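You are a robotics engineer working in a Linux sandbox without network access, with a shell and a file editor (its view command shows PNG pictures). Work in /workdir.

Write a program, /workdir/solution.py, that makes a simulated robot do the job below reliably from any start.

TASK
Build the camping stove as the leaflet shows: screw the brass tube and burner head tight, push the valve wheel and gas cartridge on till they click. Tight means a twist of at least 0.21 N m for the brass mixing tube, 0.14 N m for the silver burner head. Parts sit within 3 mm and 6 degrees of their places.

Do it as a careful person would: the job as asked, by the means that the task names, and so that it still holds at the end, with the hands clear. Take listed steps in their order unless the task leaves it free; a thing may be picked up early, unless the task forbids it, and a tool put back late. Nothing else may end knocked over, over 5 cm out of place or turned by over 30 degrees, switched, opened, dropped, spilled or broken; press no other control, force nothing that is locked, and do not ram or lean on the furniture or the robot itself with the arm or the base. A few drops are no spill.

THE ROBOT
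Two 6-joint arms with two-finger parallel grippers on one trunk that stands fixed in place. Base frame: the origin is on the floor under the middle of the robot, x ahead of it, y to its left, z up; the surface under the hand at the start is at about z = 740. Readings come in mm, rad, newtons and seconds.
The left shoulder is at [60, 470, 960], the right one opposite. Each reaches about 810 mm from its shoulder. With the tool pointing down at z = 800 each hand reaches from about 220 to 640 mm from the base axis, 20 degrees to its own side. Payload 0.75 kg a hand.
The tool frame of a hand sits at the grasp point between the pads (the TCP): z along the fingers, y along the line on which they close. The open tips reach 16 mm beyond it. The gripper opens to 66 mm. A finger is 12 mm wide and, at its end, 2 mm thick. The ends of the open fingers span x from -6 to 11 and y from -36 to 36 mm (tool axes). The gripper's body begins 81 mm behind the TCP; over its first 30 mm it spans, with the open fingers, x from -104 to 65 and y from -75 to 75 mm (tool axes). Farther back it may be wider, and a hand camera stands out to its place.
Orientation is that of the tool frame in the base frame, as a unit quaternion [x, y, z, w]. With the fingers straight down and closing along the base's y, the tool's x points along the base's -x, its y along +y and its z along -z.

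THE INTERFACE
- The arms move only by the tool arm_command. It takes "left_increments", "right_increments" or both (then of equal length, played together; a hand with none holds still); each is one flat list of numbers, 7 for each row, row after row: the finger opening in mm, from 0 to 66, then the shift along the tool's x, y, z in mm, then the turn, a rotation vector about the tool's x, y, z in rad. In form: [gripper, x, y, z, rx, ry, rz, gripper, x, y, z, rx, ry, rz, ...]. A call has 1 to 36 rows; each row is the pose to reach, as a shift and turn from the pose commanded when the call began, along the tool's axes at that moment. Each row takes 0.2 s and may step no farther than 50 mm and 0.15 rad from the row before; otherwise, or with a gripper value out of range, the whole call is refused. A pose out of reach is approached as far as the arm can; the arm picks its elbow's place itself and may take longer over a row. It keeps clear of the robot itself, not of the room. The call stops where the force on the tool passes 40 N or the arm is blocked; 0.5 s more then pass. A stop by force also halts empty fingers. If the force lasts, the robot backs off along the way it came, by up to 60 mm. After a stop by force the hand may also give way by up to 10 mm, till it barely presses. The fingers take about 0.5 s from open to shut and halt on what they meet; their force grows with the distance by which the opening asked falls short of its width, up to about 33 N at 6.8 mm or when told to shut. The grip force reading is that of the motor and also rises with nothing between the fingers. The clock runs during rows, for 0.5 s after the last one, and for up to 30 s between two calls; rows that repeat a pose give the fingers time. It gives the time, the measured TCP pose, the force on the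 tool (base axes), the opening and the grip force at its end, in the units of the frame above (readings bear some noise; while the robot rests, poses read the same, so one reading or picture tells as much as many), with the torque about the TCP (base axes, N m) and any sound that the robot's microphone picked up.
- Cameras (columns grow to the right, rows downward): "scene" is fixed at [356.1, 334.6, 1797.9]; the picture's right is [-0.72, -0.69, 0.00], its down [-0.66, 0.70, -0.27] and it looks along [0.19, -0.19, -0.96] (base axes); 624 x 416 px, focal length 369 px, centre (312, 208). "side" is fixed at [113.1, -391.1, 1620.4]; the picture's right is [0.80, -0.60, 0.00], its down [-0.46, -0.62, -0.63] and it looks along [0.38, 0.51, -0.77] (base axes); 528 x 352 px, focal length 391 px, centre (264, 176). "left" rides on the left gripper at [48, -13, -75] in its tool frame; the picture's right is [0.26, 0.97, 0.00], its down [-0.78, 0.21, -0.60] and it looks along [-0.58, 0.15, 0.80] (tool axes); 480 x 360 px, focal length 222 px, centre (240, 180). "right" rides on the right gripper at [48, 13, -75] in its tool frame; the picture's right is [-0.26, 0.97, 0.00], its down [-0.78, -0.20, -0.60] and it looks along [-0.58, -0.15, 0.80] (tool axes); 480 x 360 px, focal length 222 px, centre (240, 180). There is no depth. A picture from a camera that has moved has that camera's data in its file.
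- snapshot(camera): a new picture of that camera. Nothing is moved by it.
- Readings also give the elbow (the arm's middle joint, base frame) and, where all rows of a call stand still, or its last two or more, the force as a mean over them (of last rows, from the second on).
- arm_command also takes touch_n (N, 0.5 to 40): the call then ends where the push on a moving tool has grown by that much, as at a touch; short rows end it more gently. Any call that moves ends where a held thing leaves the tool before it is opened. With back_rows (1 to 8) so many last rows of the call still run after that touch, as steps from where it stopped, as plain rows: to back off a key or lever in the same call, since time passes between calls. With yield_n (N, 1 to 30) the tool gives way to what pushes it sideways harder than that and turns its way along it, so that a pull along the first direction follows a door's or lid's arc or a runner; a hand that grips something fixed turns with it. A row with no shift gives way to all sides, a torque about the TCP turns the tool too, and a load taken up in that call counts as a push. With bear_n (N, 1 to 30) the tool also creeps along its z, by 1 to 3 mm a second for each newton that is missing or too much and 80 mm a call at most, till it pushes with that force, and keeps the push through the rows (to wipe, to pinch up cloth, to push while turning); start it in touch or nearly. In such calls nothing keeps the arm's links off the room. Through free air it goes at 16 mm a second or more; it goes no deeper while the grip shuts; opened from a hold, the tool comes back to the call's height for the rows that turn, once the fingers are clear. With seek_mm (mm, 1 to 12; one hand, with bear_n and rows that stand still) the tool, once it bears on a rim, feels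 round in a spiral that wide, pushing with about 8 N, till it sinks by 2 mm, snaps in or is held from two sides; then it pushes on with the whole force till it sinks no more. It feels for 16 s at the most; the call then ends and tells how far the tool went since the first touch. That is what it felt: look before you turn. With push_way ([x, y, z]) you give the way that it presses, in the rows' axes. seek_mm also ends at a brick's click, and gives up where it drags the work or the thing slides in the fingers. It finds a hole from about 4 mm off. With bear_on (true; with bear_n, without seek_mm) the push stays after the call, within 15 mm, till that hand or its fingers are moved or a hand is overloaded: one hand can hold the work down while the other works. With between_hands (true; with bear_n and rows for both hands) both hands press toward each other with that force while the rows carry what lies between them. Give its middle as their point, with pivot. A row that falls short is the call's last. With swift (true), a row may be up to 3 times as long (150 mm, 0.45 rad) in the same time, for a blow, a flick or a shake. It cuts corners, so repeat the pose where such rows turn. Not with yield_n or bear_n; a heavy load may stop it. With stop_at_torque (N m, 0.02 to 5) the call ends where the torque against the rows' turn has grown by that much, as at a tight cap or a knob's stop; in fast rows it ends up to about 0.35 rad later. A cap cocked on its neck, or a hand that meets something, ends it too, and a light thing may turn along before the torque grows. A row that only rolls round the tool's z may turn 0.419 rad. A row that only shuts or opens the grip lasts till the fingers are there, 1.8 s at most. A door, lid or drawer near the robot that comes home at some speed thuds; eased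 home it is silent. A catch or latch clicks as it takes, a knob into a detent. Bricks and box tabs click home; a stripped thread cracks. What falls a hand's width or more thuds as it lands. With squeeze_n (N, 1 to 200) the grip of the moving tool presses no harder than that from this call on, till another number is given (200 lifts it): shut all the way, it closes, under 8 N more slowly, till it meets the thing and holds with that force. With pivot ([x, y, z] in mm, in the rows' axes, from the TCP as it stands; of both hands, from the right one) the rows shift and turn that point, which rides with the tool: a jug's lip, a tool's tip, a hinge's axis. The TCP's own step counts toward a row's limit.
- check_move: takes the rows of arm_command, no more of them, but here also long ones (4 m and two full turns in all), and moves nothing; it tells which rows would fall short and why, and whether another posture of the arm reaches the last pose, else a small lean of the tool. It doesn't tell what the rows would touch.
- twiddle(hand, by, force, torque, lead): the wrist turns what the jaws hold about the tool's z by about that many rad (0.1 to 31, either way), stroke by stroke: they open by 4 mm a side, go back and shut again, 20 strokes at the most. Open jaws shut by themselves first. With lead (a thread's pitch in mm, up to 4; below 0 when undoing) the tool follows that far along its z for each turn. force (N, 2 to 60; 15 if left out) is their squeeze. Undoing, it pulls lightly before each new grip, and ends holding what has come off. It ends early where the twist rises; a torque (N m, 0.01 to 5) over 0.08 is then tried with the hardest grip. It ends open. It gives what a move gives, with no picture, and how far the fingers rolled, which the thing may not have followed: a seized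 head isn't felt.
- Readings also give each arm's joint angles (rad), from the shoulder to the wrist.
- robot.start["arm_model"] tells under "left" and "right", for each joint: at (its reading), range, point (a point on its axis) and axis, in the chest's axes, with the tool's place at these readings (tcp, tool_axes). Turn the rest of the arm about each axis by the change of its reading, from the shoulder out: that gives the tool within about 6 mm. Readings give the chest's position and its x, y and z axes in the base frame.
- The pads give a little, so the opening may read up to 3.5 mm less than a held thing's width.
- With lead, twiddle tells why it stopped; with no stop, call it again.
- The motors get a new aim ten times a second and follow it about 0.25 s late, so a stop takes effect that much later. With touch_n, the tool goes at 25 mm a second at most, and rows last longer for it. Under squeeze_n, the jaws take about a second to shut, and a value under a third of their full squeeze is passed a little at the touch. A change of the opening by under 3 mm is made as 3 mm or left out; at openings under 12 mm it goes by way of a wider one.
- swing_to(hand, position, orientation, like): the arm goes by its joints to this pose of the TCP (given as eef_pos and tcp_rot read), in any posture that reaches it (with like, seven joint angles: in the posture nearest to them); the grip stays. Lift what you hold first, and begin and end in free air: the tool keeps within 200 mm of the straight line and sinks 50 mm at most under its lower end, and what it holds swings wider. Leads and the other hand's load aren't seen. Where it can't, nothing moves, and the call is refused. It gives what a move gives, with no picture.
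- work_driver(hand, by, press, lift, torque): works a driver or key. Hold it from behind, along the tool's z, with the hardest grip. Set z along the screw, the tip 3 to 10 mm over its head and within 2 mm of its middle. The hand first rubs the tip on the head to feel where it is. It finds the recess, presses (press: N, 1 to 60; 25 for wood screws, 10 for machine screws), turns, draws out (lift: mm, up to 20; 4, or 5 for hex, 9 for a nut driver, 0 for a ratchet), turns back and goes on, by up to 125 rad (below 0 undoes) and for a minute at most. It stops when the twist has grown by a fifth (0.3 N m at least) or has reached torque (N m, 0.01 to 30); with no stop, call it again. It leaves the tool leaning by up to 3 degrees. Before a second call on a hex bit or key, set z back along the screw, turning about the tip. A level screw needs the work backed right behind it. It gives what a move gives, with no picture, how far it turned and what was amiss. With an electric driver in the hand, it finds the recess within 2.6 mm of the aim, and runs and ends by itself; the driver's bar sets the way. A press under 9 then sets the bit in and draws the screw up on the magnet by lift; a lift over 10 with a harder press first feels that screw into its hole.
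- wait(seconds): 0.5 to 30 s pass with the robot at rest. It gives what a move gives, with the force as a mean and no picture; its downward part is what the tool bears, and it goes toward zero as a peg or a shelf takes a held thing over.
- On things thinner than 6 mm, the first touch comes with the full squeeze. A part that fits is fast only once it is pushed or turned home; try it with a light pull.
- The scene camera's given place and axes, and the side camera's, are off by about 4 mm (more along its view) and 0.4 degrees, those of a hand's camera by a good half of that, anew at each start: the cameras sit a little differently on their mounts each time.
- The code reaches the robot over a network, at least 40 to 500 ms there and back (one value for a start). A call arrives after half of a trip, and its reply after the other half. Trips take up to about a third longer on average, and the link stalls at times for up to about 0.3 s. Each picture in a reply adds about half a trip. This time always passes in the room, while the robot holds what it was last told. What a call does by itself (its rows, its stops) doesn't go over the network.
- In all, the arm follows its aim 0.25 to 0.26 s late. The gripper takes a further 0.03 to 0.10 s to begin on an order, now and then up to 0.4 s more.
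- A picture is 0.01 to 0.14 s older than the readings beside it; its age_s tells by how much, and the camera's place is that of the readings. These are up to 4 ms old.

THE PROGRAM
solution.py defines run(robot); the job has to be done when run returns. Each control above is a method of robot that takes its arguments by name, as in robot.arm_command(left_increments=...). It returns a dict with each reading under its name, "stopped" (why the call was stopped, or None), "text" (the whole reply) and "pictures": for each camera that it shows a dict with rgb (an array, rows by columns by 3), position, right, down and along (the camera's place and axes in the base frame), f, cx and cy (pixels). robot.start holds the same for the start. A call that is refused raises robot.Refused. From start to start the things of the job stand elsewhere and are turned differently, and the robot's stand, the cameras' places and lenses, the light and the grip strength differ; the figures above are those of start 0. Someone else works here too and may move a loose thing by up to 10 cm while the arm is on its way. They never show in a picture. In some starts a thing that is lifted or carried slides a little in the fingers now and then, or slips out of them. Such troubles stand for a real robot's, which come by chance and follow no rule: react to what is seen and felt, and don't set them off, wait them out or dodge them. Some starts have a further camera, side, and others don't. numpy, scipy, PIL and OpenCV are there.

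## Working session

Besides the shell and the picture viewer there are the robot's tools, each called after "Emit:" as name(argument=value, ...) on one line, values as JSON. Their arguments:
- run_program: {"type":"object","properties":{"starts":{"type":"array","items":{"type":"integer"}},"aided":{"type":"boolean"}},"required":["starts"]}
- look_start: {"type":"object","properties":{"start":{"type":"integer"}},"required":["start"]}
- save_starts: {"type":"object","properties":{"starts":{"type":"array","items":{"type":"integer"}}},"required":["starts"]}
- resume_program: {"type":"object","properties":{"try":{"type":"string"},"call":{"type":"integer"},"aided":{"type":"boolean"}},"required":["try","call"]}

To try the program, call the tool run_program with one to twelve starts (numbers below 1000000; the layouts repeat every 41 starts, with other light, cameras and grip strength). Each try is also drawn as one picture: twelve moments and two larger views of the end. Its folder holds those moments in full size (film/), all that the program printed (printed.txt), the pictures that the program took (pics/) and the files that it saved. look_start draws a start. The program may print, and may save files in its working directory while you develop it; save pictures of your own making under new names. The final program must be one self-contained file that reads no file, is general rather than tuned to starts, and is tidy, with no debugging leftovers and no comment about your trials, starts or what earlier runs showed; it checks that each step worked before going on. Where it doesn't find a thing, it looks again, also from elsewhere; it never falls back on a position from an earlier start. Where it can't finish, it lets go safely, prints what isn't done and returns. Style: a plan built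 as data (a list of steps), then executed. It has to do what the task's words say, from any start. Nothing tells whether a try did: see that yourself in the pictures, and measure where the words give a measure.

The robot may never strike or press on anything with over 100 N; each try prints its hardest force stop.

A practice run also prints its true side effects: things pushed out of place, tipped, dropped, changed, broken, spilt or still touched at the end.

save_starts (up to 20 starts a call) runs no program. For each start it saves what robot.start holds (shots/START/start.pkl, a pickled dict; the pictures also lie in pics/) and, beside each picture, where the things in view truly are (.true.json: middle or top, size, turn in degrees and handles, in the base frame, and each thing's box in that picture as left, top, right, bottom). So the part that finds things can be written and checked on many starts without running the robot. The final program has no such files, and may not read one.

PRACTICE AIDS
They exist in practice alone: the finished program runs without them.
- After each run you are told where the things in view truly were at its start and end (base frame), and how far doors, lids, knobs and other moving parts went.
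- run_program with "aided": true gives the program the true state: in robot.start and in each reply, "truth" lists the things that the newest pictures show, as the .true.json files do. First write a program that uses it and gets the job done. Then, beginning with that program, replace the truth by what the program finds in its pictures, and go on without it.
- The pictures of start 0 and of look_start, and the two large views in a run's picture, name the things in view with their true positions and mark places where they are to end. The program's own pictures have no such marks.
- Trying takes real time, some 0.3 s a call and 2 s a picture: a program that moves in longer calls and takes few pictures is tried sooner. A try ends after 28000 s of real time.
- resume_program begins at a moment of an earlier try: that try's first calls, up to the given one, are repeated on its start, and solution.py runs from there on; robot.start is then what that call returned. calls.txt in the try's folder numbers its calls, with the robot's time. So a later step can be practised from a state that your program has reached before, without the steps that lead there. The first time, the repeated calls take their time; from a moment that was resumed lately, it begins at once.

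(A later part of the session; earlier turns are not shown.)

```bash
cd /workdir; cat src/f_bench.py src/c_kin.py
```

```text
# ---------------------------------------------------------------- the bench
def spread(x, y, z, rx, ry, rz):
    """Covariance of a pose from its standard deviations (mm and degrees)."""
    return np.diag([x, y, z, rx * DEG, ry * DEG, rz * DEG]) ** 2


def carried(cov, T):
    """A pose covariance in the axes of a frame that has the pose T in the former one."""
    R, (x, y, z) = T[:3, :3], T[:3, 3]
    A = block_diag(R.T, R.T)
    A[:3, 3:] = -R.T @ np.array([[0, -z, y], [z, 0, -x], [-y, x, 0]])
    return A @ cov @ A.T


FIRM = spread(0.1, 0.1, 0.1, 0.1, 0.1, 0.1)


class Thing:
    """A thing with its pose on what bears it: the board, another thing, or a hand."""

    def __init__(self, name, shape, T, landmark=False, lost=False):
        self.name, self.shape, self.landmark = name, shape, landmark
        self.bearer, self.rest, self.cov, self.lost = None, T, FIRM, lost
        self.misses = []  # spots beside its seat's axis at which it has stood on the rim

    @property
    def holder(self):
        return self.bearer if isinstance(self.bearer, Arm) else None

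    @property
    def T(self):
        if self.bearer is None:
            return self.rest
        return (self.holder.tool() if self.holder else self.bearer.T) @ self.rest

    @property
    def spot(self):
        """The point of the board under the thing's middle."""
        return put(self.T, self.shape.ball[0]) * [1, 1, 0]

    @property
    def height(self):
        """How far the thing's lowest point is above the board."""
        return put(self.T, self.shape.skin)[:, 2].min()

    def within(self, other):
        """Whether this is the other thing or is borne by it."""
        return self is other or isinstance(self.bearer, Thing) and self.bearer.within(other)

    def lay(self, bearer, cov, T=None):
        T = self.T if T is None else T
        self.bearer, self.rest, self.cov, self.lost = bearer, np.eye(4), cov, False
        self.rest = inv(self.T) @ T

    def lose(self):
        """Notes that the thing has to be looked for; till then it counts as lying under its last place."""
        self.lay(None, spread(5, 5, 1, 1, 1, 5), shift(z=-self.height) @ self.T)
        self.lost = True

    def relabel(self, S):
        """Counts the thing as turned by S, which leaves it looking the same."""
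        self.rest, self.cov = self.rest @ S, carried(self.cov, S)


class Bench:
    """What is known of the things, and the means to look at them and to keep clear of them."""

    def __init__(self, robot):
        self.robot = robot
        self.arms = self.left, self.right = Arm(robot, "left"), Arm(robot, "right")
        self.things = {}
        self.add("table", TABLE, np.eye(4))
        self.add("leaflet", LEAFLET, np.eye(4))
        self.add("board", BOARD, np.eye(4), landmark=True)
        self.add("body", BODY, np.eye(4), landmark=True)
        self.add("cartridge", CARTRIDGE, shift(115, -141.9, 32.5) @ turn(EX, np.pi / 2))
        for name, shape in (("dish", DISH), ("tube", TUBE), ("head", HEAD), ("wheel", WHEEL)):
            self.add(name, shape, shift(z=-500), lost=True)
        for k, T in enumerate(PETAL_RACKS):
            self.add(f"petal {k + 1}", PETAL, T @ turn(EX, 2.16 * DEG), landmark=True)
        for k, T in enumerate(ARM_RACKS):
            self.add(f"pot arm {k + 1}", POT_ARM, T @ turn(EX, 2.4 * DEG), landmark=True)

    def add(self, name, *args, **options):
        self.things[name] = Thing(name, *args, **options)

    def other(self, arm):
        return self.left if arm is self.right else self.right

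    def shift_board(self, T):
        """Notes where the board lies in the base frame."""
        for arm in self.arms:
            arm.board = pose(T[:3, 3], rot(EZ * rotvec(T)[2]))

    @contextmanager
    def supposing(self, places):
        """Lets the planning go on as if some loose things had other poses."""
        before = {thing: thing.rest for thing in places}
        try:
            for thing, T in places.items():
                thing.rest = T
            yield
        finally:
            for thing, T in before.items():
                thing.rest = T

    def listen(self):
        for arm in self.arms:
            arm.heard = ""

    def snapped(self):
        """Whether a catch has been heard to take since listen."""
        return any("snap" in arm.heard for arm in self.arms)

    # Looking.
    def picture(self, camera):
        return Picture(self.robot.snapshot(camera=camera)["pictures"][camera])

    def screens(self, arm, without):
        back = inv(arm.camera())
        screens = [(shape(round(a.gap)), back @ a.tool(), 1.5)
                   for shape, a in ((finger_shape, arm), (hand_shape, self.other(arm)))]
        for thing in self.things.values():
            if thing not in without and thing.shape not in (TABLE, LEAFLET):
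                doubt = np.sqrt(np.trace(thing.cov[:3, :3]))
                screens.append((thing.shape, back @ thing.T, -0.15 if doubt < 1 else min(doubt, 4)))
        return screens

    def look(self, arm):
        """Takes a picture with the hand's camera and learns from the landmarks where the hand is."""
        picture = self.picture(arm.side)
        arm.q = arm.chain.solve(picture.given @ inv(arm.mount), arm.q)
        landmarks = [thing for thing in self.things.values() if thing.landmark]
        shape = Shape(2.5)
        for thing in landmarks:
            shape.add(thing.shape, thing.T)
        J = arm.expect()
        blur = carried(spread(0.1, 0.1, 0.2, 0.04, 0.04, 0.04), inv(arm.camera()))
        fit = Fit(picture, shape, inv(arm.camera()), J @ arm.cov @ J.T + blur, self.screens(arm, landmarks))
        fit.search(1200).refine()
        picture.located = fit.support > 0.5 and fit.count > 40 and fit.surprise < 6
        if picture.located:
            arm.learn(fit, J)
        TRACE("look", arm, fit)
        return picture

    def fit(self, arm, picture, thing, T=None, cov=None):
        """Fits a thing, with all that it bears, to the hand's picture, near where it is expected."""
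        T, cov = thing.T if T is None else T, thing.cov if cov is None else cov
        parts = [part for part in self.things.values() if part.within(thing)]
        shape = Shape(thing.shape.step)
        for part in parts:
            shape.add(part.shape, inv(thing.T) @ part.T)
        wide, narrow = (Fit(picture, shape, inv(arm.camera()) @ T, cov, self.screens(arm, parts)) for _ in range(2))
        # Print and clutter may lead the coarse search astray.
        return max(wide.search().refine(), narrow.search(blurs=[1.5]).refine(), key=lambda fit: fit.merit)

    def measure(self, arm, picture, thing, *doubts, least=0.55):
        """Corrects a thing's pose from the hand's picture; tells whether it was there.

        Each further doubt is granted only if it leads to a clearly better fit.
        """
        best = None
        for doubt in doubts:
            if best is None or best.support < 0.68:
                fit = self.fit(arm, picture, thing, cov=thing.cov + doubt)
                TRACE(thing.name, arm, fit)
                if fit.count >= 15 and fit.support > (best.support + 0.07 if best else least):
                    best = fit
        if best:
            thing.rest, thing.cov = thing.rest @ nudge(best.x), best.cov
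        return bool(best)

    # Keeping clear.
    def clearance(self, arm, q, opening=None, load=None, ignore=(), limit=30.0):
        """The least distance from the arm, and from a load (shape, pose in the tool), to other things."""
        T = arm.tool(q)
        bodies = [(hand_shape(round(arm.opening if opening is None else opening)), T)]
        if load:
            bodies.append((load[0], T @ load[1]))
        others = [(thing.shape, thing.T) for thing in self.things.values()
                  if thing not in ignore and thing.bearer is not arm]
        other = self.other(arm)
        if other not in ignore:
            others.append((hand_shape(round(other.gap), 25), other.tool()))
        frames = [inv(arm.board) @ F for F in arm.chain.frames(q)]
        links = np.linspace(frames[2][:3, 3], frames[4][:3, 3], 16)
        for shape, S in others:
            for body, B in bodies:
                limit = apart(body, B, shape, S, limit)
            limit = min(limit, shape.distance(put(inv(S), links), limit + 32) - 32)
        return limit

    def clear(self, arm, a, b, margin):
        """Whether the straight way between two postures keeps the margin, or gains it from its ends."""
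        load = arm.held and (arm.held.shape, arm.held.rest)
        length = np.abs(b - a) @ [650, 650, 500, 250, 250, 110]
        ends = [self.clearance(arm, q, load=load, limit=margin) for q in (a, b)]
        done = 0.0
        while done < length:
            wanted = min(margin, *(end - 2 + 0.06 * max(0, far - 60) for end, far in zip(ends, (done, length - done))))
            room = self.clearance(arm, a + (b - a) * done / length, load=load, limit=margin + 60)
            if room < wanted:
                return False
            done += max(12, 1.5 * (room - wanted))
        return True

    def detours(self, arm, q):
        """Postures by way of which a hand may leave or reach the posture q; the nearest first."""
        T = arm.tool(q)
        ways = [-T[:3, 2], EZ] + ([(T @ arm.held.rest)[:3, 2]] if arm.held else [])
        near = [arm.solve(pose(way * far) @ T, q) for far in (30, 55, 100) for way in ways]
        near += [q + [0, -k * share, k * (share - 1), 0, k, 0] for k in (0.12, 0.3, 0.5) for share in (1, 1.6)]
        return sorted((p for p in near if p is not None), key=lambda p: np.abs(p - q).sum())

    def route(self, arm, goal, margin=20):
        """A way through free air to a posture: straight, or with a detour at either end."""
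        rng, ends = np.random.default_rng(2), []
        for q in (arm.q, goal):
            near = self.detours(arm, q)
            near += [near[rng.integers(len(near))] + rng.normal(0, [0.1, 0.15, 0.2, 0.2, 0.3, 0.2]) for _ in range(25)]
            ends.append([tuple(q)] + [tuple(p) for p in near if arm.chain.easy(p)])

        @lru_cache(None)
        def clear(a, b):
            return a == b or self.clear(arm, np.array(a), np.array(b), margin)

        for i, j in sorted(np.ndindex(*map(len, ends)), key=sum)[:300]:
            up, down = ends[0][i], ends[1][j]
            if clear(ends[0][0], up) and clear(down, ends[1][0]) and clear(up, down):
                NOTE("route", i, j) if i + j > 8 else None
                return np.array(list(dict.fromkeys([ends[0][0], up, down, ends[1][0]])))
        raise Trouble(f"there is no free way for the {arm.side} hand")

    def travel(self, arm, goal):
        stops = self.route(arm, goal)
        arm.follow([q for a, b in zip(stops, stops[1:]) for q in np.linspace(a, b, 9)[1:]])

    def park(self, arm):
        """Takes a hand up and out to its own side, where it hides nothing from the fixed cameras."""
        if np.abs(arm.parking - arm.q).max() > 0.1:
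            self.travel(arm, arm.parking)

    def viewpoint(self, arm, point, heading, tilt, distance, row=100):
        """The posture in which the camera sees a point from that far, or None."""
        q = arm.solve(arm.viewing(point, heading, tilt, distance, row))
        load = arm.held and (arm.held.shape, arm.held.rest)
        return q if q is not None and self.clearance(arm, q, load=load) > 15 else None

    def visit(self, arm, point, heading, tilt, distance):
        """Goes to see a point about from there (heading is off the shoulder's bearing); tells whether it can."""
        views = (self.viewpoint(arm, point, arm.bearing(point) + heading * share, tilt + more, distance + farther)
                 for farther in (0, 60) for share in (1, 0.7, 0.4) for more in np.arange(0, 1.1, 0.2))
        q = next((q for q in views if q is not None), None)
        if q is not None:
            self.travel(arm, q)
        return q is not None


# ---------------------------------------------------------------- kinematics
class Chain:
    """One arm: waist, shoulder, elbow, forearm roll, wrist bend, wrist roll."""

    USED = [0, 1, 3, 4, 5, 6]
    CRANK = 0.196  # the upper arm leans forward by this at a reading of zero

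    def __init__(self, start, side):
        model = start["arm_model"][side]
        points = np.array(model["point"])
        self.shoulder = np.array(start["chest position"]).round() + points[1]
        self.upper = np.linalg.norm(points[3] - points[1])
        self.fore = np.linalg.norm(points[5] - points[3])
        self.hand = np.linalg.norm(model["tcp"] - points[5])
        mirror = np.sign(model["axis"][0][2])
        self.signs = np.array([mirror, 1, 1, mirror, 1, mirror])
        self.low, self.high = np.array(model["range"])[self.USED].T

    def frames(self, q):
        """The frames of the six joints (each turned by its joint) and of the tool."""
        a = q * self.signs
        steps = [(self.shoulder, EZ), ((0, 0, 0), EY),
                 (self.upper * np.array([np.sin(self.CRANK), 0, np.cos(self.CRANK)]), EY),
                 ((0, 0, self.fore), EZ), ((0, 0, 0), EY), ((0, 0, 0), EZ)]
        T, out = np.eye(4), []
        for (offset, axis), angle in zip(steps, a):
            T = T @ pose(offset, rot(axis * angle))
            out.append(T)
        return out + [T @ shift(z=self.hand)]

    def tool(self, q):
        return self.frames(q)[-1]

    def jacobian(self, q):
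        """Shift of the TCP and turn of the tool (base axes) for each joint."""
        frames = self.frames(q)
        axes = np.array([F[:3, k] * s for F, k, s in zip(frames, (2, 1, 1, 2, 1, 2), self.signs)])
        levers = frames[-1][:3, 3] - np.array([F[:3, 3] for F in frames[:6]])
        return np.vstack([np.cross(axes, levers).T, axes.T])

    def torques(self, q):
        """The torques of the arm's own weight on shoulder and elbow (N m)."""
        frames = self.frames(q)
        reach = np.array([(put(frames[k], (0, 0, z)) - self.shoulder) @ frames[0][:3, 0]
                          for k, z in ((1, 150), (2, 100), (5, 70), (2, 0))])
        return 0.0095 * np.array([reach[:3].sum(), reach[1:3].sum() - 2 * reach[3]])

    def stretch(self, T):
        """Distance from the shoulder to the wrist."""
        return np.linalg.norm(T[:3, 3] - self.hand * T[:3, 2] - self.shoulder)

    def elbow_room(self, q):
        """How far the wrist keeps from the robot's trunk (mm)."""
        x, y, z = self.frames(q)[4][:3, 3] - self.shoulder
        return min(np.hypot(x, y) - 200, max(x - 120, z - 80))

    def easy(self, q):
        """Whether a posture keeps well off the joints' ends, the trunk and the arm's singular postures."""
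        inside = (q > self.low + 0.06).all() and (q < self.high - 0.06).all()
        return inside and q[4] > 0.12 and q[2] > 0.4 and self.elbow_room(q) > 0

    def solve(self, T, near=None):
        """Joint angles for a tool pose, elbow up; a pose too far away gives a straight arm."""
        w = T[:3, 3] - self.hand * T[:3, 2] - self.shoulder
        d = np.linalg.norm(w)
        bend = np.arccos(np.clip((d * d - self.upper ** 2 - self.fore ** 2) / (2 * self.upper * self.fore), -1, 1))
        lean = np.arccos(w[2] / d) - np.arctan2(self.fore * np.sin(bend), self.upper + self.fore * np.cos(bend))
        waist = np.arctan2(w[1], w[0])
        M = (rot(EZ * waist) @ rot(EY * (lean + bend))).T @ T[:3, :3]
        wrist = [np.arctan2(M[1, 2], M[0, 2]), np.arccos(np.clip(M[2, 2], -1, 1)), np.arctan2(M[2, 1], -M[2, 0])]
        q = np.r_[waist, lean - self.CRANK, bend + self.CRANK, wrist] * self.signs
        if near is not None:
            if abs(wrap(q[3] - near[3])) > np.pi / 2:
                q[3:] = q[3] + np.pi, -q[4], q[5] + np.pi
            q = near + wrap(q - near)
        return q
```

```bash
cd /workdir; cat src/d_things.py src/g_grasp.py; ls runs | tail -8
```

```text
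# ---------------------------------------------------------------- the things (mm)
# The board's frame has its origin on the board under the stove's boss; the racks lie toward +y.
def spun(*profile, rims=None, step=1.5):
    """A round shape from (radius, height) pairs; rims tells which of them show as edges."""
    shape = Shape(step)
    rims = rims or [1] * len(profile)
    for k, ((r0, z0), (r1, z1)) in enumerate(zip(profile, profile[1:])):
        if z1 > z0:
            shape.cone(r0, z0, r1, z1, (False, False))
    for (r, z), shown in zip(profile, rims):
        if shown:
            shape.circle(r, z)
    return shape


def plate(outline, half, pieces):
    """A flat part in the x-z plane, made of convex pieces of its outline."""
    shape = Shape(2.0)
    front, back = (np.insert(np.array(outline, float), 1, y, axis=1) for y in (half, -half))
    for piece in pieces:
        shape.block(front[piece], back[piece])
    for a, b in zip(front, back):
        shape.line(a, b)
    return shape.loop(front).loop(back)


def socket(T, half, mouth, floor):
    """A socket of the dish, whose mouth has the pose T."""
    top = put(T, oblong(*half, 0))
    foot = top - np.outer((top[:, 2] - floor) / T[2, 2], T[:3, 2])
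    return Shape(2.0).prism(top, foot).loop(put(T, oblong(*mouth, 0)))


PETAL_RACKS = [shift(50, 125 + 40 * k) for k in range(6)]
ARM_RACKS = [shift(-95, 190 + 50 * k) for k in range(3)]
PETAL_MOUTHS = [turn(EZ, (30 + 60 * k) * DEG) @ shift(53.45, 0, 13.9) @ turn(EY, 17 * DEG) @ turn(EZ, np.pi / 2)
                for k in range(6)]
ARM_MOUTHS = [turn(EZ, 120 * k * DEG) @ shift(39.6, 0, 14.55) for k in range(3)]


def racks_shape():
    """What is fixed on the board: the stove's nest, the cartridge's rails and the racks."""
    shape = Shape(2.5)
    shape.loop(oblong(66.7, 66.7, 12.45)).loop(oblong(66.7, 66.7, 0)).loop(oblong(56.5, 56.5, 12.45))
    wall = Shape().block(*[oblong(66.7, 5.1, z) + [0, 61.6, 0] for z in (0, 12.45)])
    for k in range(4):
        shape.add(wall, turn(EZ, k * np.pi / 2))
    for x in (93, 137):
        shape.block(*[oblong(3, 55.5, z) + [x, -245, 0] for z in (0, 6)])
    for racks, x, y, z in ((PETAL_RACKS, 14.56, 6.44, 10.36), (ARM_RACKS, 13.66, 7.0, 11.3)):
        for T in racks:
            shape.add(Shape().box((-x, x), (-y, y), (0, z)), T)
    return shape


def body_shape():
    shape = Shape(2.5).rounded_box((-54, 54), (-54, 54), (0, 38.44), 3.85)
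    shape.prism(ring(19.26, 3, 49.2, np.pi / 2), ring(19.26, 3, 38.44, np.pi / 2))
    shape.add(spun((3.67, 49.2), (3.67, 62.7)))
    shape.rounded_box((-13.7, 13.7), (-70, -51), (17.5, 37.1), 1.2)
    shape.rounded_box((-16.8, 16.8), (-107.7, -67.4), (15.6, 52.4), 1.2)
    shape.add(spun((2.9, 52.4), (2.9, 62.5)), shift(y=-94.1))
    return shape.add(spun((22.2, 107.7), (22.2, 120.9), step=2.5), shift(z=33.3) @ turn(EX, np.pi / 2))


def dish_shape():
    """+x points to a corner of the three-cornered hole."""
    shape = spun((64, 0), (64, 3.53), (27.07, 3.53), (27.07, 12), step=2.0).loop(ring(22.7, 3, 12))
    for T in ARM_MOUTHS:
        shape.add(socket(T, (11.9, 4.88), (9.9, 2.87), 3.53))
    for T in PETAL_MOUTHS:
        shape.add(socket(T, (12.45, 4.38), (10.54, 2.33), 3.53))
    return shape


def petal_shape():
    half = [(9, 0), (9, 11.94), (19.93, 11.94), (29.52, 39.8), (21.93, 53.58), (14.65, 58.08)]
    return plate(half + [(-x, z) for x, z in half[::-1]], 1.0, [[0, 1, 10, 11], list(range(2, 10))])


def pot_arm_shape():
    """+x points to the long end."""
    outline = [(-7.93, 0), (7.93, 0), (7.93, 54.6), (33.9, 60.5), (33.9, 68.4), (-12.9, 68.4),
               (-12.9, 54.6), (-7.93, 54.6)]
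    return plate(outline, 1.5, [[0, 1, 2, 7], [2, 3, 4, 5, 6]])


RACKS, BODY, DISH, PETAL, POT_ARM = racks_shape(), body_shape(), dish_shape(), petal_shape(), pot_arm_shape()
BOARD = Shape(2.5).add(Shape(6).box((-165, 165), (-500, 380), (-15, 0), False)).add(RACKS)
TUBE = spun((16, 0), (16, 2.66), (9.8, 2.66), (9.8, 26), (5.4, 26), (5.4, 35))
HEAD = spun((21.1, 0.3), (21.1, 10.8), (12, 13.3), rims=[1, 1, 0])
WHEEL = spun((12.5, 0), (12.5, 14.45), (10.7, 16.85))
CARTRIDGE = spun((16.6, 0), (16.6, 8.6), (26, 13.6), (32, 20.6), (32.5, 29.6), (32.5, 184.6),
                 rims=[1, 1, 0, 0, 1, 1], step=3.0)
CARTRIDGE.circle(32.5, 39.2).circle(32.5, 150.2).circle(32.5, 165.6).circle(32.5, 180.3)  # the label's bands
TABLE = Shape().block(*[oblong(500, 900, z) for z in (-15, -60)])
LEAFLET = Shape().block(oblong(100, 330, -15) + [275, 0, 0], oblong(50, 330, 280) + [345, 0, 0])
WEIGHTS = {DISH: 1.0, CARTRIDGE: 3.2}  # N; the other parts are light


@lru_cache(None)
def finger_shape(opening):
    """Both fingers, in the tool's frame."""
    shape = Shape()
    tip = [(x, y, 17) for x in (-2.5, 9) for y in (0, 2)]
    root = [(-26, 5, -48), (18, 4, -35), (-22, 25, -38), (16, 25, -36), (-26, 25, -75), (20, 25, -75), (-26, 6, -75)]
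    knuckle = [(x, y, z) for x, z in ((16, -33), (27, -44), (27, -60), (16, -75)) for y in (4, 25)]
    for side in (1, -1):
        for corners in (tip + root, knuckle):
            shape.block((np.array(corners) + [0, opening / 2, 0]) * [1, side, 1])
    return shape


@lru_cache(None)
def hand_shape(opening, margin=0):
    """The fingers with the rail, motors and cameras behind them, the latter grown by a margin."""
    shape = Shape().add(finger_shape(opening))
    for xs, y, zs in (((-26, 18), 76, (-72, -100)), ((-42, 24), 26, (-100, -215)),
                      ((-107, -40), 25, (-95, -140)), ((18, 65), 27, (-69, -96))):
        xs, zs = np.add(xs, (-margin, margin)), np.add(zs, (margin, -margin))
        shape.block([(x, side * (y + margin), z) for x in xs for side in (1, -1) for z in zs])
    return shape


# ---------------------------------------------------------------- choosing hands and grasps
LIFT = np.array([0, 0, 22.0])
PADS = np.array([3.0, 0, 13])
LYING = spread(1.0, 1.0, 0.2, 0.2, 0.2, 1.0)
RACKED = carried(spread(0.5, 0.3, 0.2, 4, 0.5, 1.0), shift(z=-4))


def pinch(tip, tilt, heading=0.0):
    """The tool's pose with the middle of the finger ends at tip, leaning about its closing line."""
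    return pose(tip) @ turn(EZ, heading) @ turn(EY, tilt) @ DOWN @ shift(-3, 0, -16)


class Sort:
    """A sort of part: its width in the fingers, the opening and the room (mm) to take it with, its grasps as
    (tool pose in the part, cost), how many of its turns look alike, and the poses in which it may lie about.
    """

    def __init__(self, width, opening, room, grasps, turns, rests=(np.eye(4),), doubt=LYING):
        self.width, self.opening, self.room, self.rests, self.doubt = width, opening, room, rests, doubt
        self.flat = width < 6
        self.least_room = 1 if self.flat else -3  # at a pinch, a finger may brush past something
        self.grasps = sorted(grasps, key=lambda grasp: grasp[1])
        self.turns = [turn(EZ, 2 * np.pi * k / turns) for k in range(turns)]


def swivels(T, angles):
    return [turn(EZ, angle * DEG) @ T for angle in angles]


def round_grasps(middle, least, headings=(0.0,)):
    """Grasps across an upright round part: the pads at height middle, the ends above least."""
    grasps = []
    for tilt in np.arange(-50, 51, 10) * DEG:
        height = max(middle - 8 * np.cos(tilt), least + 6 * abs(np.sin(tilt)))
        for heading in headings:
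            tip = rot(EZ * heading) @ [-5 * np.sin(tilt), 0, height]
            grasps.append((pinch(tip, tilt, heading), 6 * tilt ** 2))
    return grasps


def plate_grasps(points, tilts):
    """Grasps of a plate by its faces, with the pads at these (x, z, cost)."""
    return [(pinch((x - 6 * np.sin(tilt), 0, z - 6 * np.cos(tilt)), tilt), cost + 1.5 * tilt ** 2)
            for x, z, cost in points for tilt in np.array(tilts) * DEG]


def blind(grasp):
    """Whether the fingers hide a plate's foot from the hand's camera in this grasp."""
    foot = put(inv(grasp), [(-8, 0, 0), (8, 0, 0)]) - [48, 0, -75]
    return (np.abs(foot[:, 0] / foot[:, 2] + 0.17) > 0.22).all()


def cartridge_grasps():
    """Grasps across the cartridge; the tool lies at right angles to it or leans along it."""
    return [(shift(z=z) @ turn(EY, np.pi / 2 + tilt) @ shift(z=-beyond) @ pinch((0, 0, 0), 0),
             ((z - 100) / 25) ** 2 + 2 * tilt ** 2 + (14 - beyond) / 4)
            for z in (100, 120, 140) for tilt in np.arange(-45, 46, 15) * DEG for beyond in (14, 9, 5, 3)]


def pot_arm_grasps():
    grasps = plate_grasps([(0, 48, 0), (0, 32, 1), (0, 61, 2)], range(-80, 81, 10))
    return grasps + [(turn(EZ, np.pi) @ G, cost) for G, cost in grasps]


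def petal_grasps():
    points = [(0, 38, 0), (0, 48, 1), (15, 41, 2), (-15, 41, 2), (12, 28, 2), (-12, 28, 2)]
    return plate_grasps(points, range(-90, 91, 10))


SORTS = {
    DISH: Sort(54.1, 66, 3, round_grasps(9, 5.6, (0.0, np.pi)), 3, swivels(np.eye(4), range(0, 120, 5))),
    TUBE: Sort(19.6, 40, 4, round_grasps(16, 6.5), 24),
    HEAD: Sort(42.2, 60, 1.5, round_grasps(6, 2.4, (0.0, 7.5 * DEG)), 24),
    WHEEL: Sort(25, 42, 2.5, round_grasps(11, 3.5), 24),
    POT_ARM: Sort(3, 22, 6, pot_arm_grasps(), 1, doubt=RACKED),
    PETAL: Sort(2, 20, 6, petal_grasps(), 2, doubt=RACKED),
    CARTRIDGE: Sort(65, 66, 4, cartridge_grasps(), 36, swivels(shift(0, 92, 32.5) @ turn(EX, np.pi / 2), range(0, 360, 5)),
                    spread(1, 1, 2, 0.5, 0.5, 0.01)),
}


def way_out(thing):
    """The shift that takes a part clear of what it stands on or in."""
    return LIFT[2] * thing.T[:3, 2] if SORTS[thing.shape].flat and thing.T[2, 2] > 0.8 else LIFT


class Way:
    """How a hand holds a part at some place: which of its like turns, the grasp and the posture."""

    def __init__(self, arm, place, turn, grasp, cost, q):
        self.arm, self.turn, self.grasp, self.cost, self.q = arm, turn, grasp, cost, q
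        self.T, self.lean = place @ turn, np.eye(4)


def easiest(ways):
    """The least cost of the ways in a dict."""
    return min((way.cost for way in ways.values()), default=np.inf)


def cheapest(plans):
    """The best of some plans (cost, way, way)."""
    return min(plans, key=lambda plan: plan[0], default=(np.inf, None, None))


class Planner:
    """Finds the hands, grasps and postures in which a part can be taken, passed on and set down."""

    def __init__(self, bench):
        self.bench = bench
        self.awkward = []  # (arm, posture) that couldn't be got to
        self.blocked = []  # (spot, radius) of the board on which no part is to be stood

    def strain(self, arm, q):
        """The cost of a posture: it grows toward the ends of the arm's reach and of its joints."""
        if q is None:
            return np.inf
        stretch = arm.chain.stretch(arm.chain.tool(q))
        room = np.minimum(q - arm.chain.low, arm.chain.high - q)[[1, 3, 4, 5]].min()
        failures = sum(hand is arm and np.abs(q - bad).max() < 0.3 for hand, bad in self.awkward)
        return (max(0, stretch - 575) / 15) ** 2 + (max(0, 0.5 - room) / 0.3) ** 2 + (max(0, 0.5 - abs(q[4])) / 0.3) ** 2 \
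            + (max(0, 90 - arm.chain.elbow_room(q)) / 35) ** 2 + 0.03 * q[5] ** 2 + 0.2 * q[3] ** 2 + 2 * failures

    def way(self, arm, thing, place, turns, grasp, out, back=45):
        """The easiest way to hold a part at a place, in one of these turns, or None.

        out is the shift (board axes) that takes the part clear; the open hand leaves backward.
        """
        sort, bench = SORTS[thing.shape], self.bench
        ignore = thing, bench.other(arm)
        postures = [(S, arm.solve(place @ S @ grasp)) for S in turns]
        ways = [Way(arm, place, S, grasp, self.strain(arm, q), q) for S, q in postures if q is not None]
        best = None
        for way in sorted(ways, key=lambda way: way.cost):
            if best and way.cost >= best.cost:
                break
            tool = way.T @ grasp
            stops = [(tool @ shift(z=-far), sort.opening) for far in range(0, back + 1, 15)]
            stops += [(pose(out * share) @ tool, sort.width) for share in (1, 0.5) if out.any()]
            room = sort.room
            for T, opening in stops:
                q = arm.solve(T, way.q)
                inside = q is not None and np.abs(q - way.q).max() < 0.7 and arm.chain.elbow_room(q) > 20
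                room = bench.clearance(arm, q, opening, ignore=ignore, limit=room) if inside else -np.inf
                if room < sort.least_room:
                    break
            else:
                way.cost += 4 * (1 - max(room, 1) / sort.room) ** 2 + (room < 1) * (25 - 4 * room)
                best = way if not best or way.cost < best.cost else best
        return best

    def options(self, thing, place, out):
        """The easiest way to hold a part at a place, for each hand and grasp."""
        sort, ways = SORTS[thing.shape], {}
        for arm, (k, (grasp, cost)) in itertools.product(self.bench.arms, enumerate(sort.grasps)):
            way = self.way(arm, thing, place, sort.turns, grasp, out)
            if way:
                way.cost += cost / 2
                ways[arm, k] = way
        return ways

    def carries(self, thing, place, out):
        """The way to bring a held part to a place, if there is one; a plate may come leaning a little."""
        key, ways = (thing.holder, None), []
        for angle in (0, 2.5, -2.5) if SORTS[thing.shape].flat else (0,):
            lean = turn(EY, angle * DEG)
            way = self.way(thing.holder, thing, place @ lean, SORTS[thing.shape].turns, inv(thing.rest), out)
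            if way:
                way.cost, way.lean = way.cost + abs(angle) / 3, lean
                ways.append(way)
        return {key: min(ways, key=lambda way: way.cost)} if ways else {}

    def takes(self, thing):
        """The ways to take a part where it is."""
        if thing.holder:
            return {(thing.holder, None): Way(thing.holder, thing.T, np.eye(4), inv(thing.rest), 0, thing.holder.q)}
        return self.options(thing, thing.T, way_out(thing))

    def direct(self, takes, sets):
        """The best plan to take and set down with the same hand and grasp."""
        return cheapest((takes[key].cost + sets[key].cost, takes[key], sets[key]) for key in takes if key in sets)

    @property
    def spots(self):
        """Spots of the board, those first that are near both shoulders."""
        return sorted((np.array([x, y, 0.0]) for x in range(-135, 136, 10) for y in range(-450, 120, 10)),
                      key=lambda spot: max(arm.distance(spot) for arm in self.bench.arms))

    def free_spots(self, thing):
        """Poses in which a part has room to stand on the board."""
        others = [other for other in self.bench.things.values() if other is not thing and other.shape not in (TABLE, BOARD)]
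        given = []
        for spot in self.spots:
            if all(np.linalg.norm(spot - other) > radius for other, radius in given + self.blocked) \
                    and apart(thing.shape, pose(spot + EZ), RACKS, np.eye(4), 10) >= 10 \
                    and all(apart(thing.shape, pose(spot), other.shape, other.T, 12) >= 12 for other in others):
                given.append((spot, 25))
                yield pose(spot) @ turn(EZ, len(given) * 25 * DEG)

    def halt(self, thing, takes, sets):
        """The best plan to stand a part on the board on its way: (cost, way to take it, way to stand it)."""
        plans = []
        for T in self.free_spots(thing):
            there = self.options(thing, T, LIFT)
            held = self.carries(thing, T, LIFT) if thing.holder else there
            cost, take, set_down = self.direct(takes, held)
            plans.append((cost + self.direct(there, sets)[0], take, set_down))
            if len(plans) >= (5 if cheapest(plans)[0] < 8 else 15):
                break
        return cheapest(plans)

    def meeting(self, thing, takes, sets):
        """The best plan to pass a part on in the air: (cost, way to take it, the two hands' ways there)."""
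        sort, plans = SORTS[thing.shape], []
        # If a held part needs a new grasp, the other hand may keep it meanwhile.
        spare = [Way(self.bench.other(thing.holder), thing.T, np.eye(4), grasp, 8 + cost, None)
                 for grasp, cost in sort.grasps if thing.holder]
        pairs = sorted(((a, b) for a in takes.values() for b in [*sets.values(), *spare] if a.arm is not b.arm),
                       key=lambda pair: pair[0].cost + pair[1].cost)
        stages = [(0, 0, sort.width, sort.width)] + [(one, two, *openings) for far in (0, 20) for one, two, openings in (
            (0, far, (sort.width, sort.opening)), (far, 0, (sort.opening, sort.width)))]
        roomy = ((a, b, S) for a, b in pairs for S in sort.turns
                 if np.linalg.norm(put(a.grasp, PADS) - put(S @ b.grasp, PADS)) > 17
                 and all(apart(hand_shape(round(first), 30), a.grasp @ shift(z=-one),
                               hand_shape(round(second)), S @ b.grasp @ shift(z=-two), 6) >= 6
                         for one, two, first, second in stages))
        for a, b, S in itertools.islice(roomy, 10):
            for heading, tilt in itertools.product(range(0, 360, 20), range(-60, 61, 20)):
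                T = inv(a.arm.board) @ shift(370, 0, 950) @ turn(EZ, heading * DEG) @ turn(EY, tilt * DEG)
                ways = [Way(way.arm, T, U, way.grasp, 0, way.arm.solve(T @ U @ way.grasp))
                        for way, U in ((a, np.eye(4)), (b, S))]
                cost = a.cost + b.cost
                for way in ways:
                    along = (way.T @ way.grasp)[:3, 2]
                    cost += self.strain(way.arm, way.q) + 3 * max(0, along[2] + 0.4)
                    cost += 3 * max(0, along[1] * np.sign(way.arm.chain.shoulder[1]) + 0.3)
                plans.append((cost, a, ways))
        return cheapest(plans)

    def stroke(self, thing):
        """The best plan to turn a round part: (cost, way at the start of a stroke, angle of the stroke)."""
        sort, plans = SORTS[thing.shape], []
        place, step = pose(thing.T[:3, 3]), 2 * np.pi / len(sort.turns)
        for arm, (grasp, cost) in itertools.product(self.bench.arms, sort.grasps):
            if cheapest(plans)[0] < cost + 2:
                continue
            ways = [self.way(arm, thing, place, [S], grasp, np.zeros(3), back=15) for S in sort.turns]
            for first, way in enumerate(ways):
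                run = [way]
                while way and len(run) < 12:
                    after = ways[first - len(run)]
                    if not after or np.abs(after.q - run[-1].q).max() > 0.6:
                        break
                    run.append(after)
                    angle = step * (len(run) - 1)
                    plans.append((cost + 6 / angle + max(way.cost for way in run), run[0], angle))
        return cheapest(plans)
040_start505
040_start513
040_start515
040_start516
040_start519
040_start520
040_start521
040_start525
```

```bash
cd /workdir; cat ed.py; cat dv.py | head -40; for s in 505 515; do grep -n "flex\|stop\|TROUBLE\|lifted\|pick " runs/040_start$s/notes.txt | cut -c1-230 | head -24; done
```

```text
def _p(f): return '/workdir/src/'+f+('' if f.endswith('.py') else '.py')
def sub(f,a,b,n=1):
    f=_p(f); s=open(f).read(); assert s.count(a)>=1,(f,a); open(f,'w').write(s.replace(a,b,n))
def between(f,a,b,new):
    f=_p(f); s=open(f).read(); i=s.index(a); j=s.index(b,i) if b else len(s); open(f,'w').write(s[:i]+new+s[j:])
"""offline helpers, second generation"""
import json, pickle, glob, sys, time
for f in sorted(glob.glob('/workdir/src/[a-k]_*.py')): exec(open(f).read())
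_s=open('/workdir/dev.py').read(); exec(_s[_s.index('def loadpic'):_s.index('def fitpix')])
_s=open('/workdir/ba.py').read(); exec(_s[_s.index('MOUNT='):])
np.set_printoptions(precision=2,suppress=True,linewidth=170)
def TRACE(*a): pass
def rundir(run): return sorted(glob.glob(f'/workdir/runs/{run}*'))[-1]
def recs(run,tags=None):
    out=[]
    for i,r in enumerate(pickle.load(open(rundir(run)+'/log.pkl','rb'))):
        if tags is None or any(r['tag'].startswith(t) for t in tags):
            h,w=r['rgb'].shape[:2]
            p=Picture(dict(rgb=r['rgb'],f=r['f'],cx=w/2,cy=h/2,right=EX,down=EY,along=EZ,position=(0,0,0))); p.__dict__.update({k:v for k,v in r.items() if k not in('rgb','f')}); p.i=i; out.append(p)
    return out
def hands(p): return [(finger_shape(round(p.gap)),inv(p.cam)@p.tool,2.5)]
def label(im,t): cv2.putText(im,t,(3,12),0,.45,(255,0,255),1); return im
def showfits(ps,cols=4,s=400,crop='auto',out='/workdir/v/a.png',skip=('look',),gamma=.7):
    ims=[]
    for p in ps:
        sets=[(f[2],COL[i%5]) for i,f in enumerate(p.fits) if f[0] not in skip and len(f[2])]
        ims.append(label(draw(p,sets,s,crop if sets else None,gamma=gamma),f'{p.i} {p.tag} '+' '.join(f'{f[3]:.2f}' for f in p.fits)))
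    tile(ims,cols,out)
def load_ck(run,name):
    ids={k:v for k,v in globals().items() if isinstance(v,(Shape,type))}; ids['ROBOT']=None
    class U(pickle.Unpickler):
        def persistent_load(s,k): return ids[k]
    return U(open(f'{rundir(run)}/ck_{name}.pkl','rb')).load()[0]
def NOTE(*a): pass
65:[329] pick right cartridge gap 64.5 off [-0.89  0.31  0.16 -0.15  0.33  0.25]
66:[329] lifted 33.6 64.5
68:[331]   flex 0 -0.01 [-8.7 -6.9 -5.4] [ 105.53 -262.4    49.2 ] 577.28
69:  !! call 112 arm_command t=332.3 ['stopped in row 5 (right hand): the force on the tool passed its limit at 40 N (the readings are from after the stop); the commanded pose is now the measured one']
70:[332]   flex -0.14 -0.01 [ 4.8  4.3 -0.6] [ 101.32 -265.26   48.31] 578.37
71:[334]   flex 0 -0.01 [ 0.7  1.5 -9.4] [ 102.14 -263.99   49.19] 578.41
72:  !! call 114 arm_command t=335.1 ['stopped in row 5 (right hand): the force on the tool passed its limit at 40 N (the readings are from after the stop); the commanded pose is now the measured one']
73:[335]   flex -0.14 -0.01 [-0.2  0.1  0.4] [  99.98 -265.49   49.42] 579.1
74:[337]   flex 0 -0.01 [-4.5 -3.5 -7.2] [ 102.83 -264.23   55.09] 580.27
75:  !! call 116 arm_command t=337.9 ['stopped in row 3 (right hand): the force on the tool passed its limit at 40 N (the readings are from after the stop); the commanded pose is now the measured one']
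76:[338]   flex -0.13 -0.01 [-3.8 -2.2  1. ] [ 102.37 -263.84   55.96] 580.57
77:[340]   flex 0 -0.01 [-6.4 -4.5 -7.1] [ 104.31 -263.     61.05] 581.71
78:  !! call 118 arm_command t=341.5 ['stopped in row 7 (right hand): the force on the tool passed its limit at 40 N (the readings are from after the stop); the commanded pose is now the measured one']
79:[342]   flex -0.12 -0.01 [-8.5 -6.5 -0.7] [ 102.25 -264.59   61.76] 582.44
80:[343]   flex 0 -0.01 [-4.3 -2.7 -8.1] [ 101.2  -264.75   62.2 ] 582.81
81:  !! call 120 arm_command t=344.5 ['stopped in row 3 (right hand): the force on the tool passed its limit at 40 N (the readings are from after the stop); the commanded pose is now the measured one']
82:[344]   flex -0.12 -0.01 [ 6.3  4.1 -0.5] [ 100.56 -265.4    60.71] 582.6
83:[346]   flex 0 -0.01 [17.4 14.8 -6.8] [ 103.88 -263.58   69.66] 584.36
84:  !! call 122 arm_command t=347.6 ['stopped in row 4 (right hand): the force on the tool passed its limit at 40 N (the readings are from after the stop); the commanded pose is now the measured one']
85:[348]   flex -0.11 -0.01 [5.3 3.6 0.2] [ 103.49 -263.75   69.27] 584.34
86:[349]   flex 0 -0.01 [-0.2  0.2 -6.5] [ 103.17 -264.14   71.49] 584.99
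87:  !! call 124 arm_command t=350.5 ['stopped in row 3 (right hand): the force on the tool passed its limit at 40 N (the readings are from after the stop); the commanded pose is now the measured one']
88:[350]   flex -0.11 -0.01 [-9.3 -8.4 -0.3] [ 100.98 -266.44   65.57] 583.43
89:[352]   flex 0 -0.01 [-9.3 -7.3 -5.3] [ 102.45 -265.6    69.86] 584.38
67:[312] pick right cartridge gap 64.7 off [-0.57  0.37  0.57  0.1   0.09  0.05]
68:[312] lifted 32.94 64.7
70:[314]   flex 0 -0.01 [-1.4 -1.3  0.3] [ 110.74 -260.73   47.47] 587.6
71:  !! call 110 arm_command t=315.7 ['stopped in row 7 (right hand): the force on the tool passed its limit at 40 N (the readings are from after the stop); the commanded pose is now the measured one']
72:[316]   flex -0.14 -0.01 [-17.8  -8.7   0.7] [ 104.07 -262.39   49.16] 589.29
73:[317]   flex 0 -0.01 [-13.6  -8.4  -4.5] [ 107.99 -258.06   60.2 ] 590.68
74:  !! call 112 arm_command t=318.2 ['stopped in row 3 (right hand): the force on the tool passed its limit at 40 N (the readings are from after the stop); the commanded pose is now the measured one']
75:[318]   flex -0.12 -0.01 [-20.3 -11.2   0.9] [ 107.23 -257.81   59.88] 590.66
76:[320]   flex 0 -0.01 [ 2.8  1.9 -6.7] [ 108.22 -257.44   60.97] 590.7
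77:  !! call 114 arm_command t=321.0 ['stopped in row 3 (right hand): the force on the tool passed its limit at 40 N (the readings are from after the stop); the commanded pose is now the measured one']
78:[321]   flex -0.12 -0.01 [-22.7 -11.9   0.4] [ 106.7  -257.2    60.06] 590.61
79:[323]   flex 0 -0.01 [-11.   -5.7  -6.5] [ 107.92 -257.17   63.42] 591.15
80:  !! call 116 arm_command t=323.9 ['stopped in row 3 (right hand): the force on the tool passed its limit at 40 N (the readings are from after the stop); the commanded pose is now the measured one']
81:[324]   flex -0.12 -0.01 [-25.1 -13.6   0.5] [ 106.62 -257.01   63.71] 591.36
82:[326]   flex 0 -0.01 [12.5  7.  -7.4] [ 107.91 -256.95   64.32] 591.41
83:  !! call 118 arm_command t=327.0 ['stopped in row 4 (right hand): the force on the tool passed its limit at 40 N (the readings are from after the stop); the commanded pose is now the measured one']
84:[327]   flex -0.12 -0.01 [-25.2 -13.2   0.1] [ 105.96 -256.76   66.38] 591.95
85:[329]   flex 0 -0.01 [-9.7 -5.4 -7. ] [ 106.45 -257.33   69.29] 592.67
86:  !! call 120 arm_command t=330.4 ['stopped in row 5 (right hand): the force on the tool passed its limit at 40 N (the readings are from after the stop); the commanded pose is now the measured one']
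87:[330]   flex -0.11 -0.01 [-5.7 -2.5 -1.7] [ 104.87 -256.45   73.31] 593.5
88:[332]   flex 0 -0.01 [-11.1  -6.7  -6. ] [ 103.97 -256.1    76.47] 594.0
89:  !! call 122 arm_command t=333.6 ['stopped in row 5 (right hand): the force on the tool passed its limit at 40 N (the readings are from after the stop); the commanded pose is now the measured one']
90:[334]   flex -0.1 -0.01 [-26.2 -14.3  -0.9] [ 103.92 -255.06   84.95] 595.61
91:[335]   flex 0 -0.01 [-12.1  -6.2  -6.7] [ 105.63 -254.73   89.93] 596.4
```

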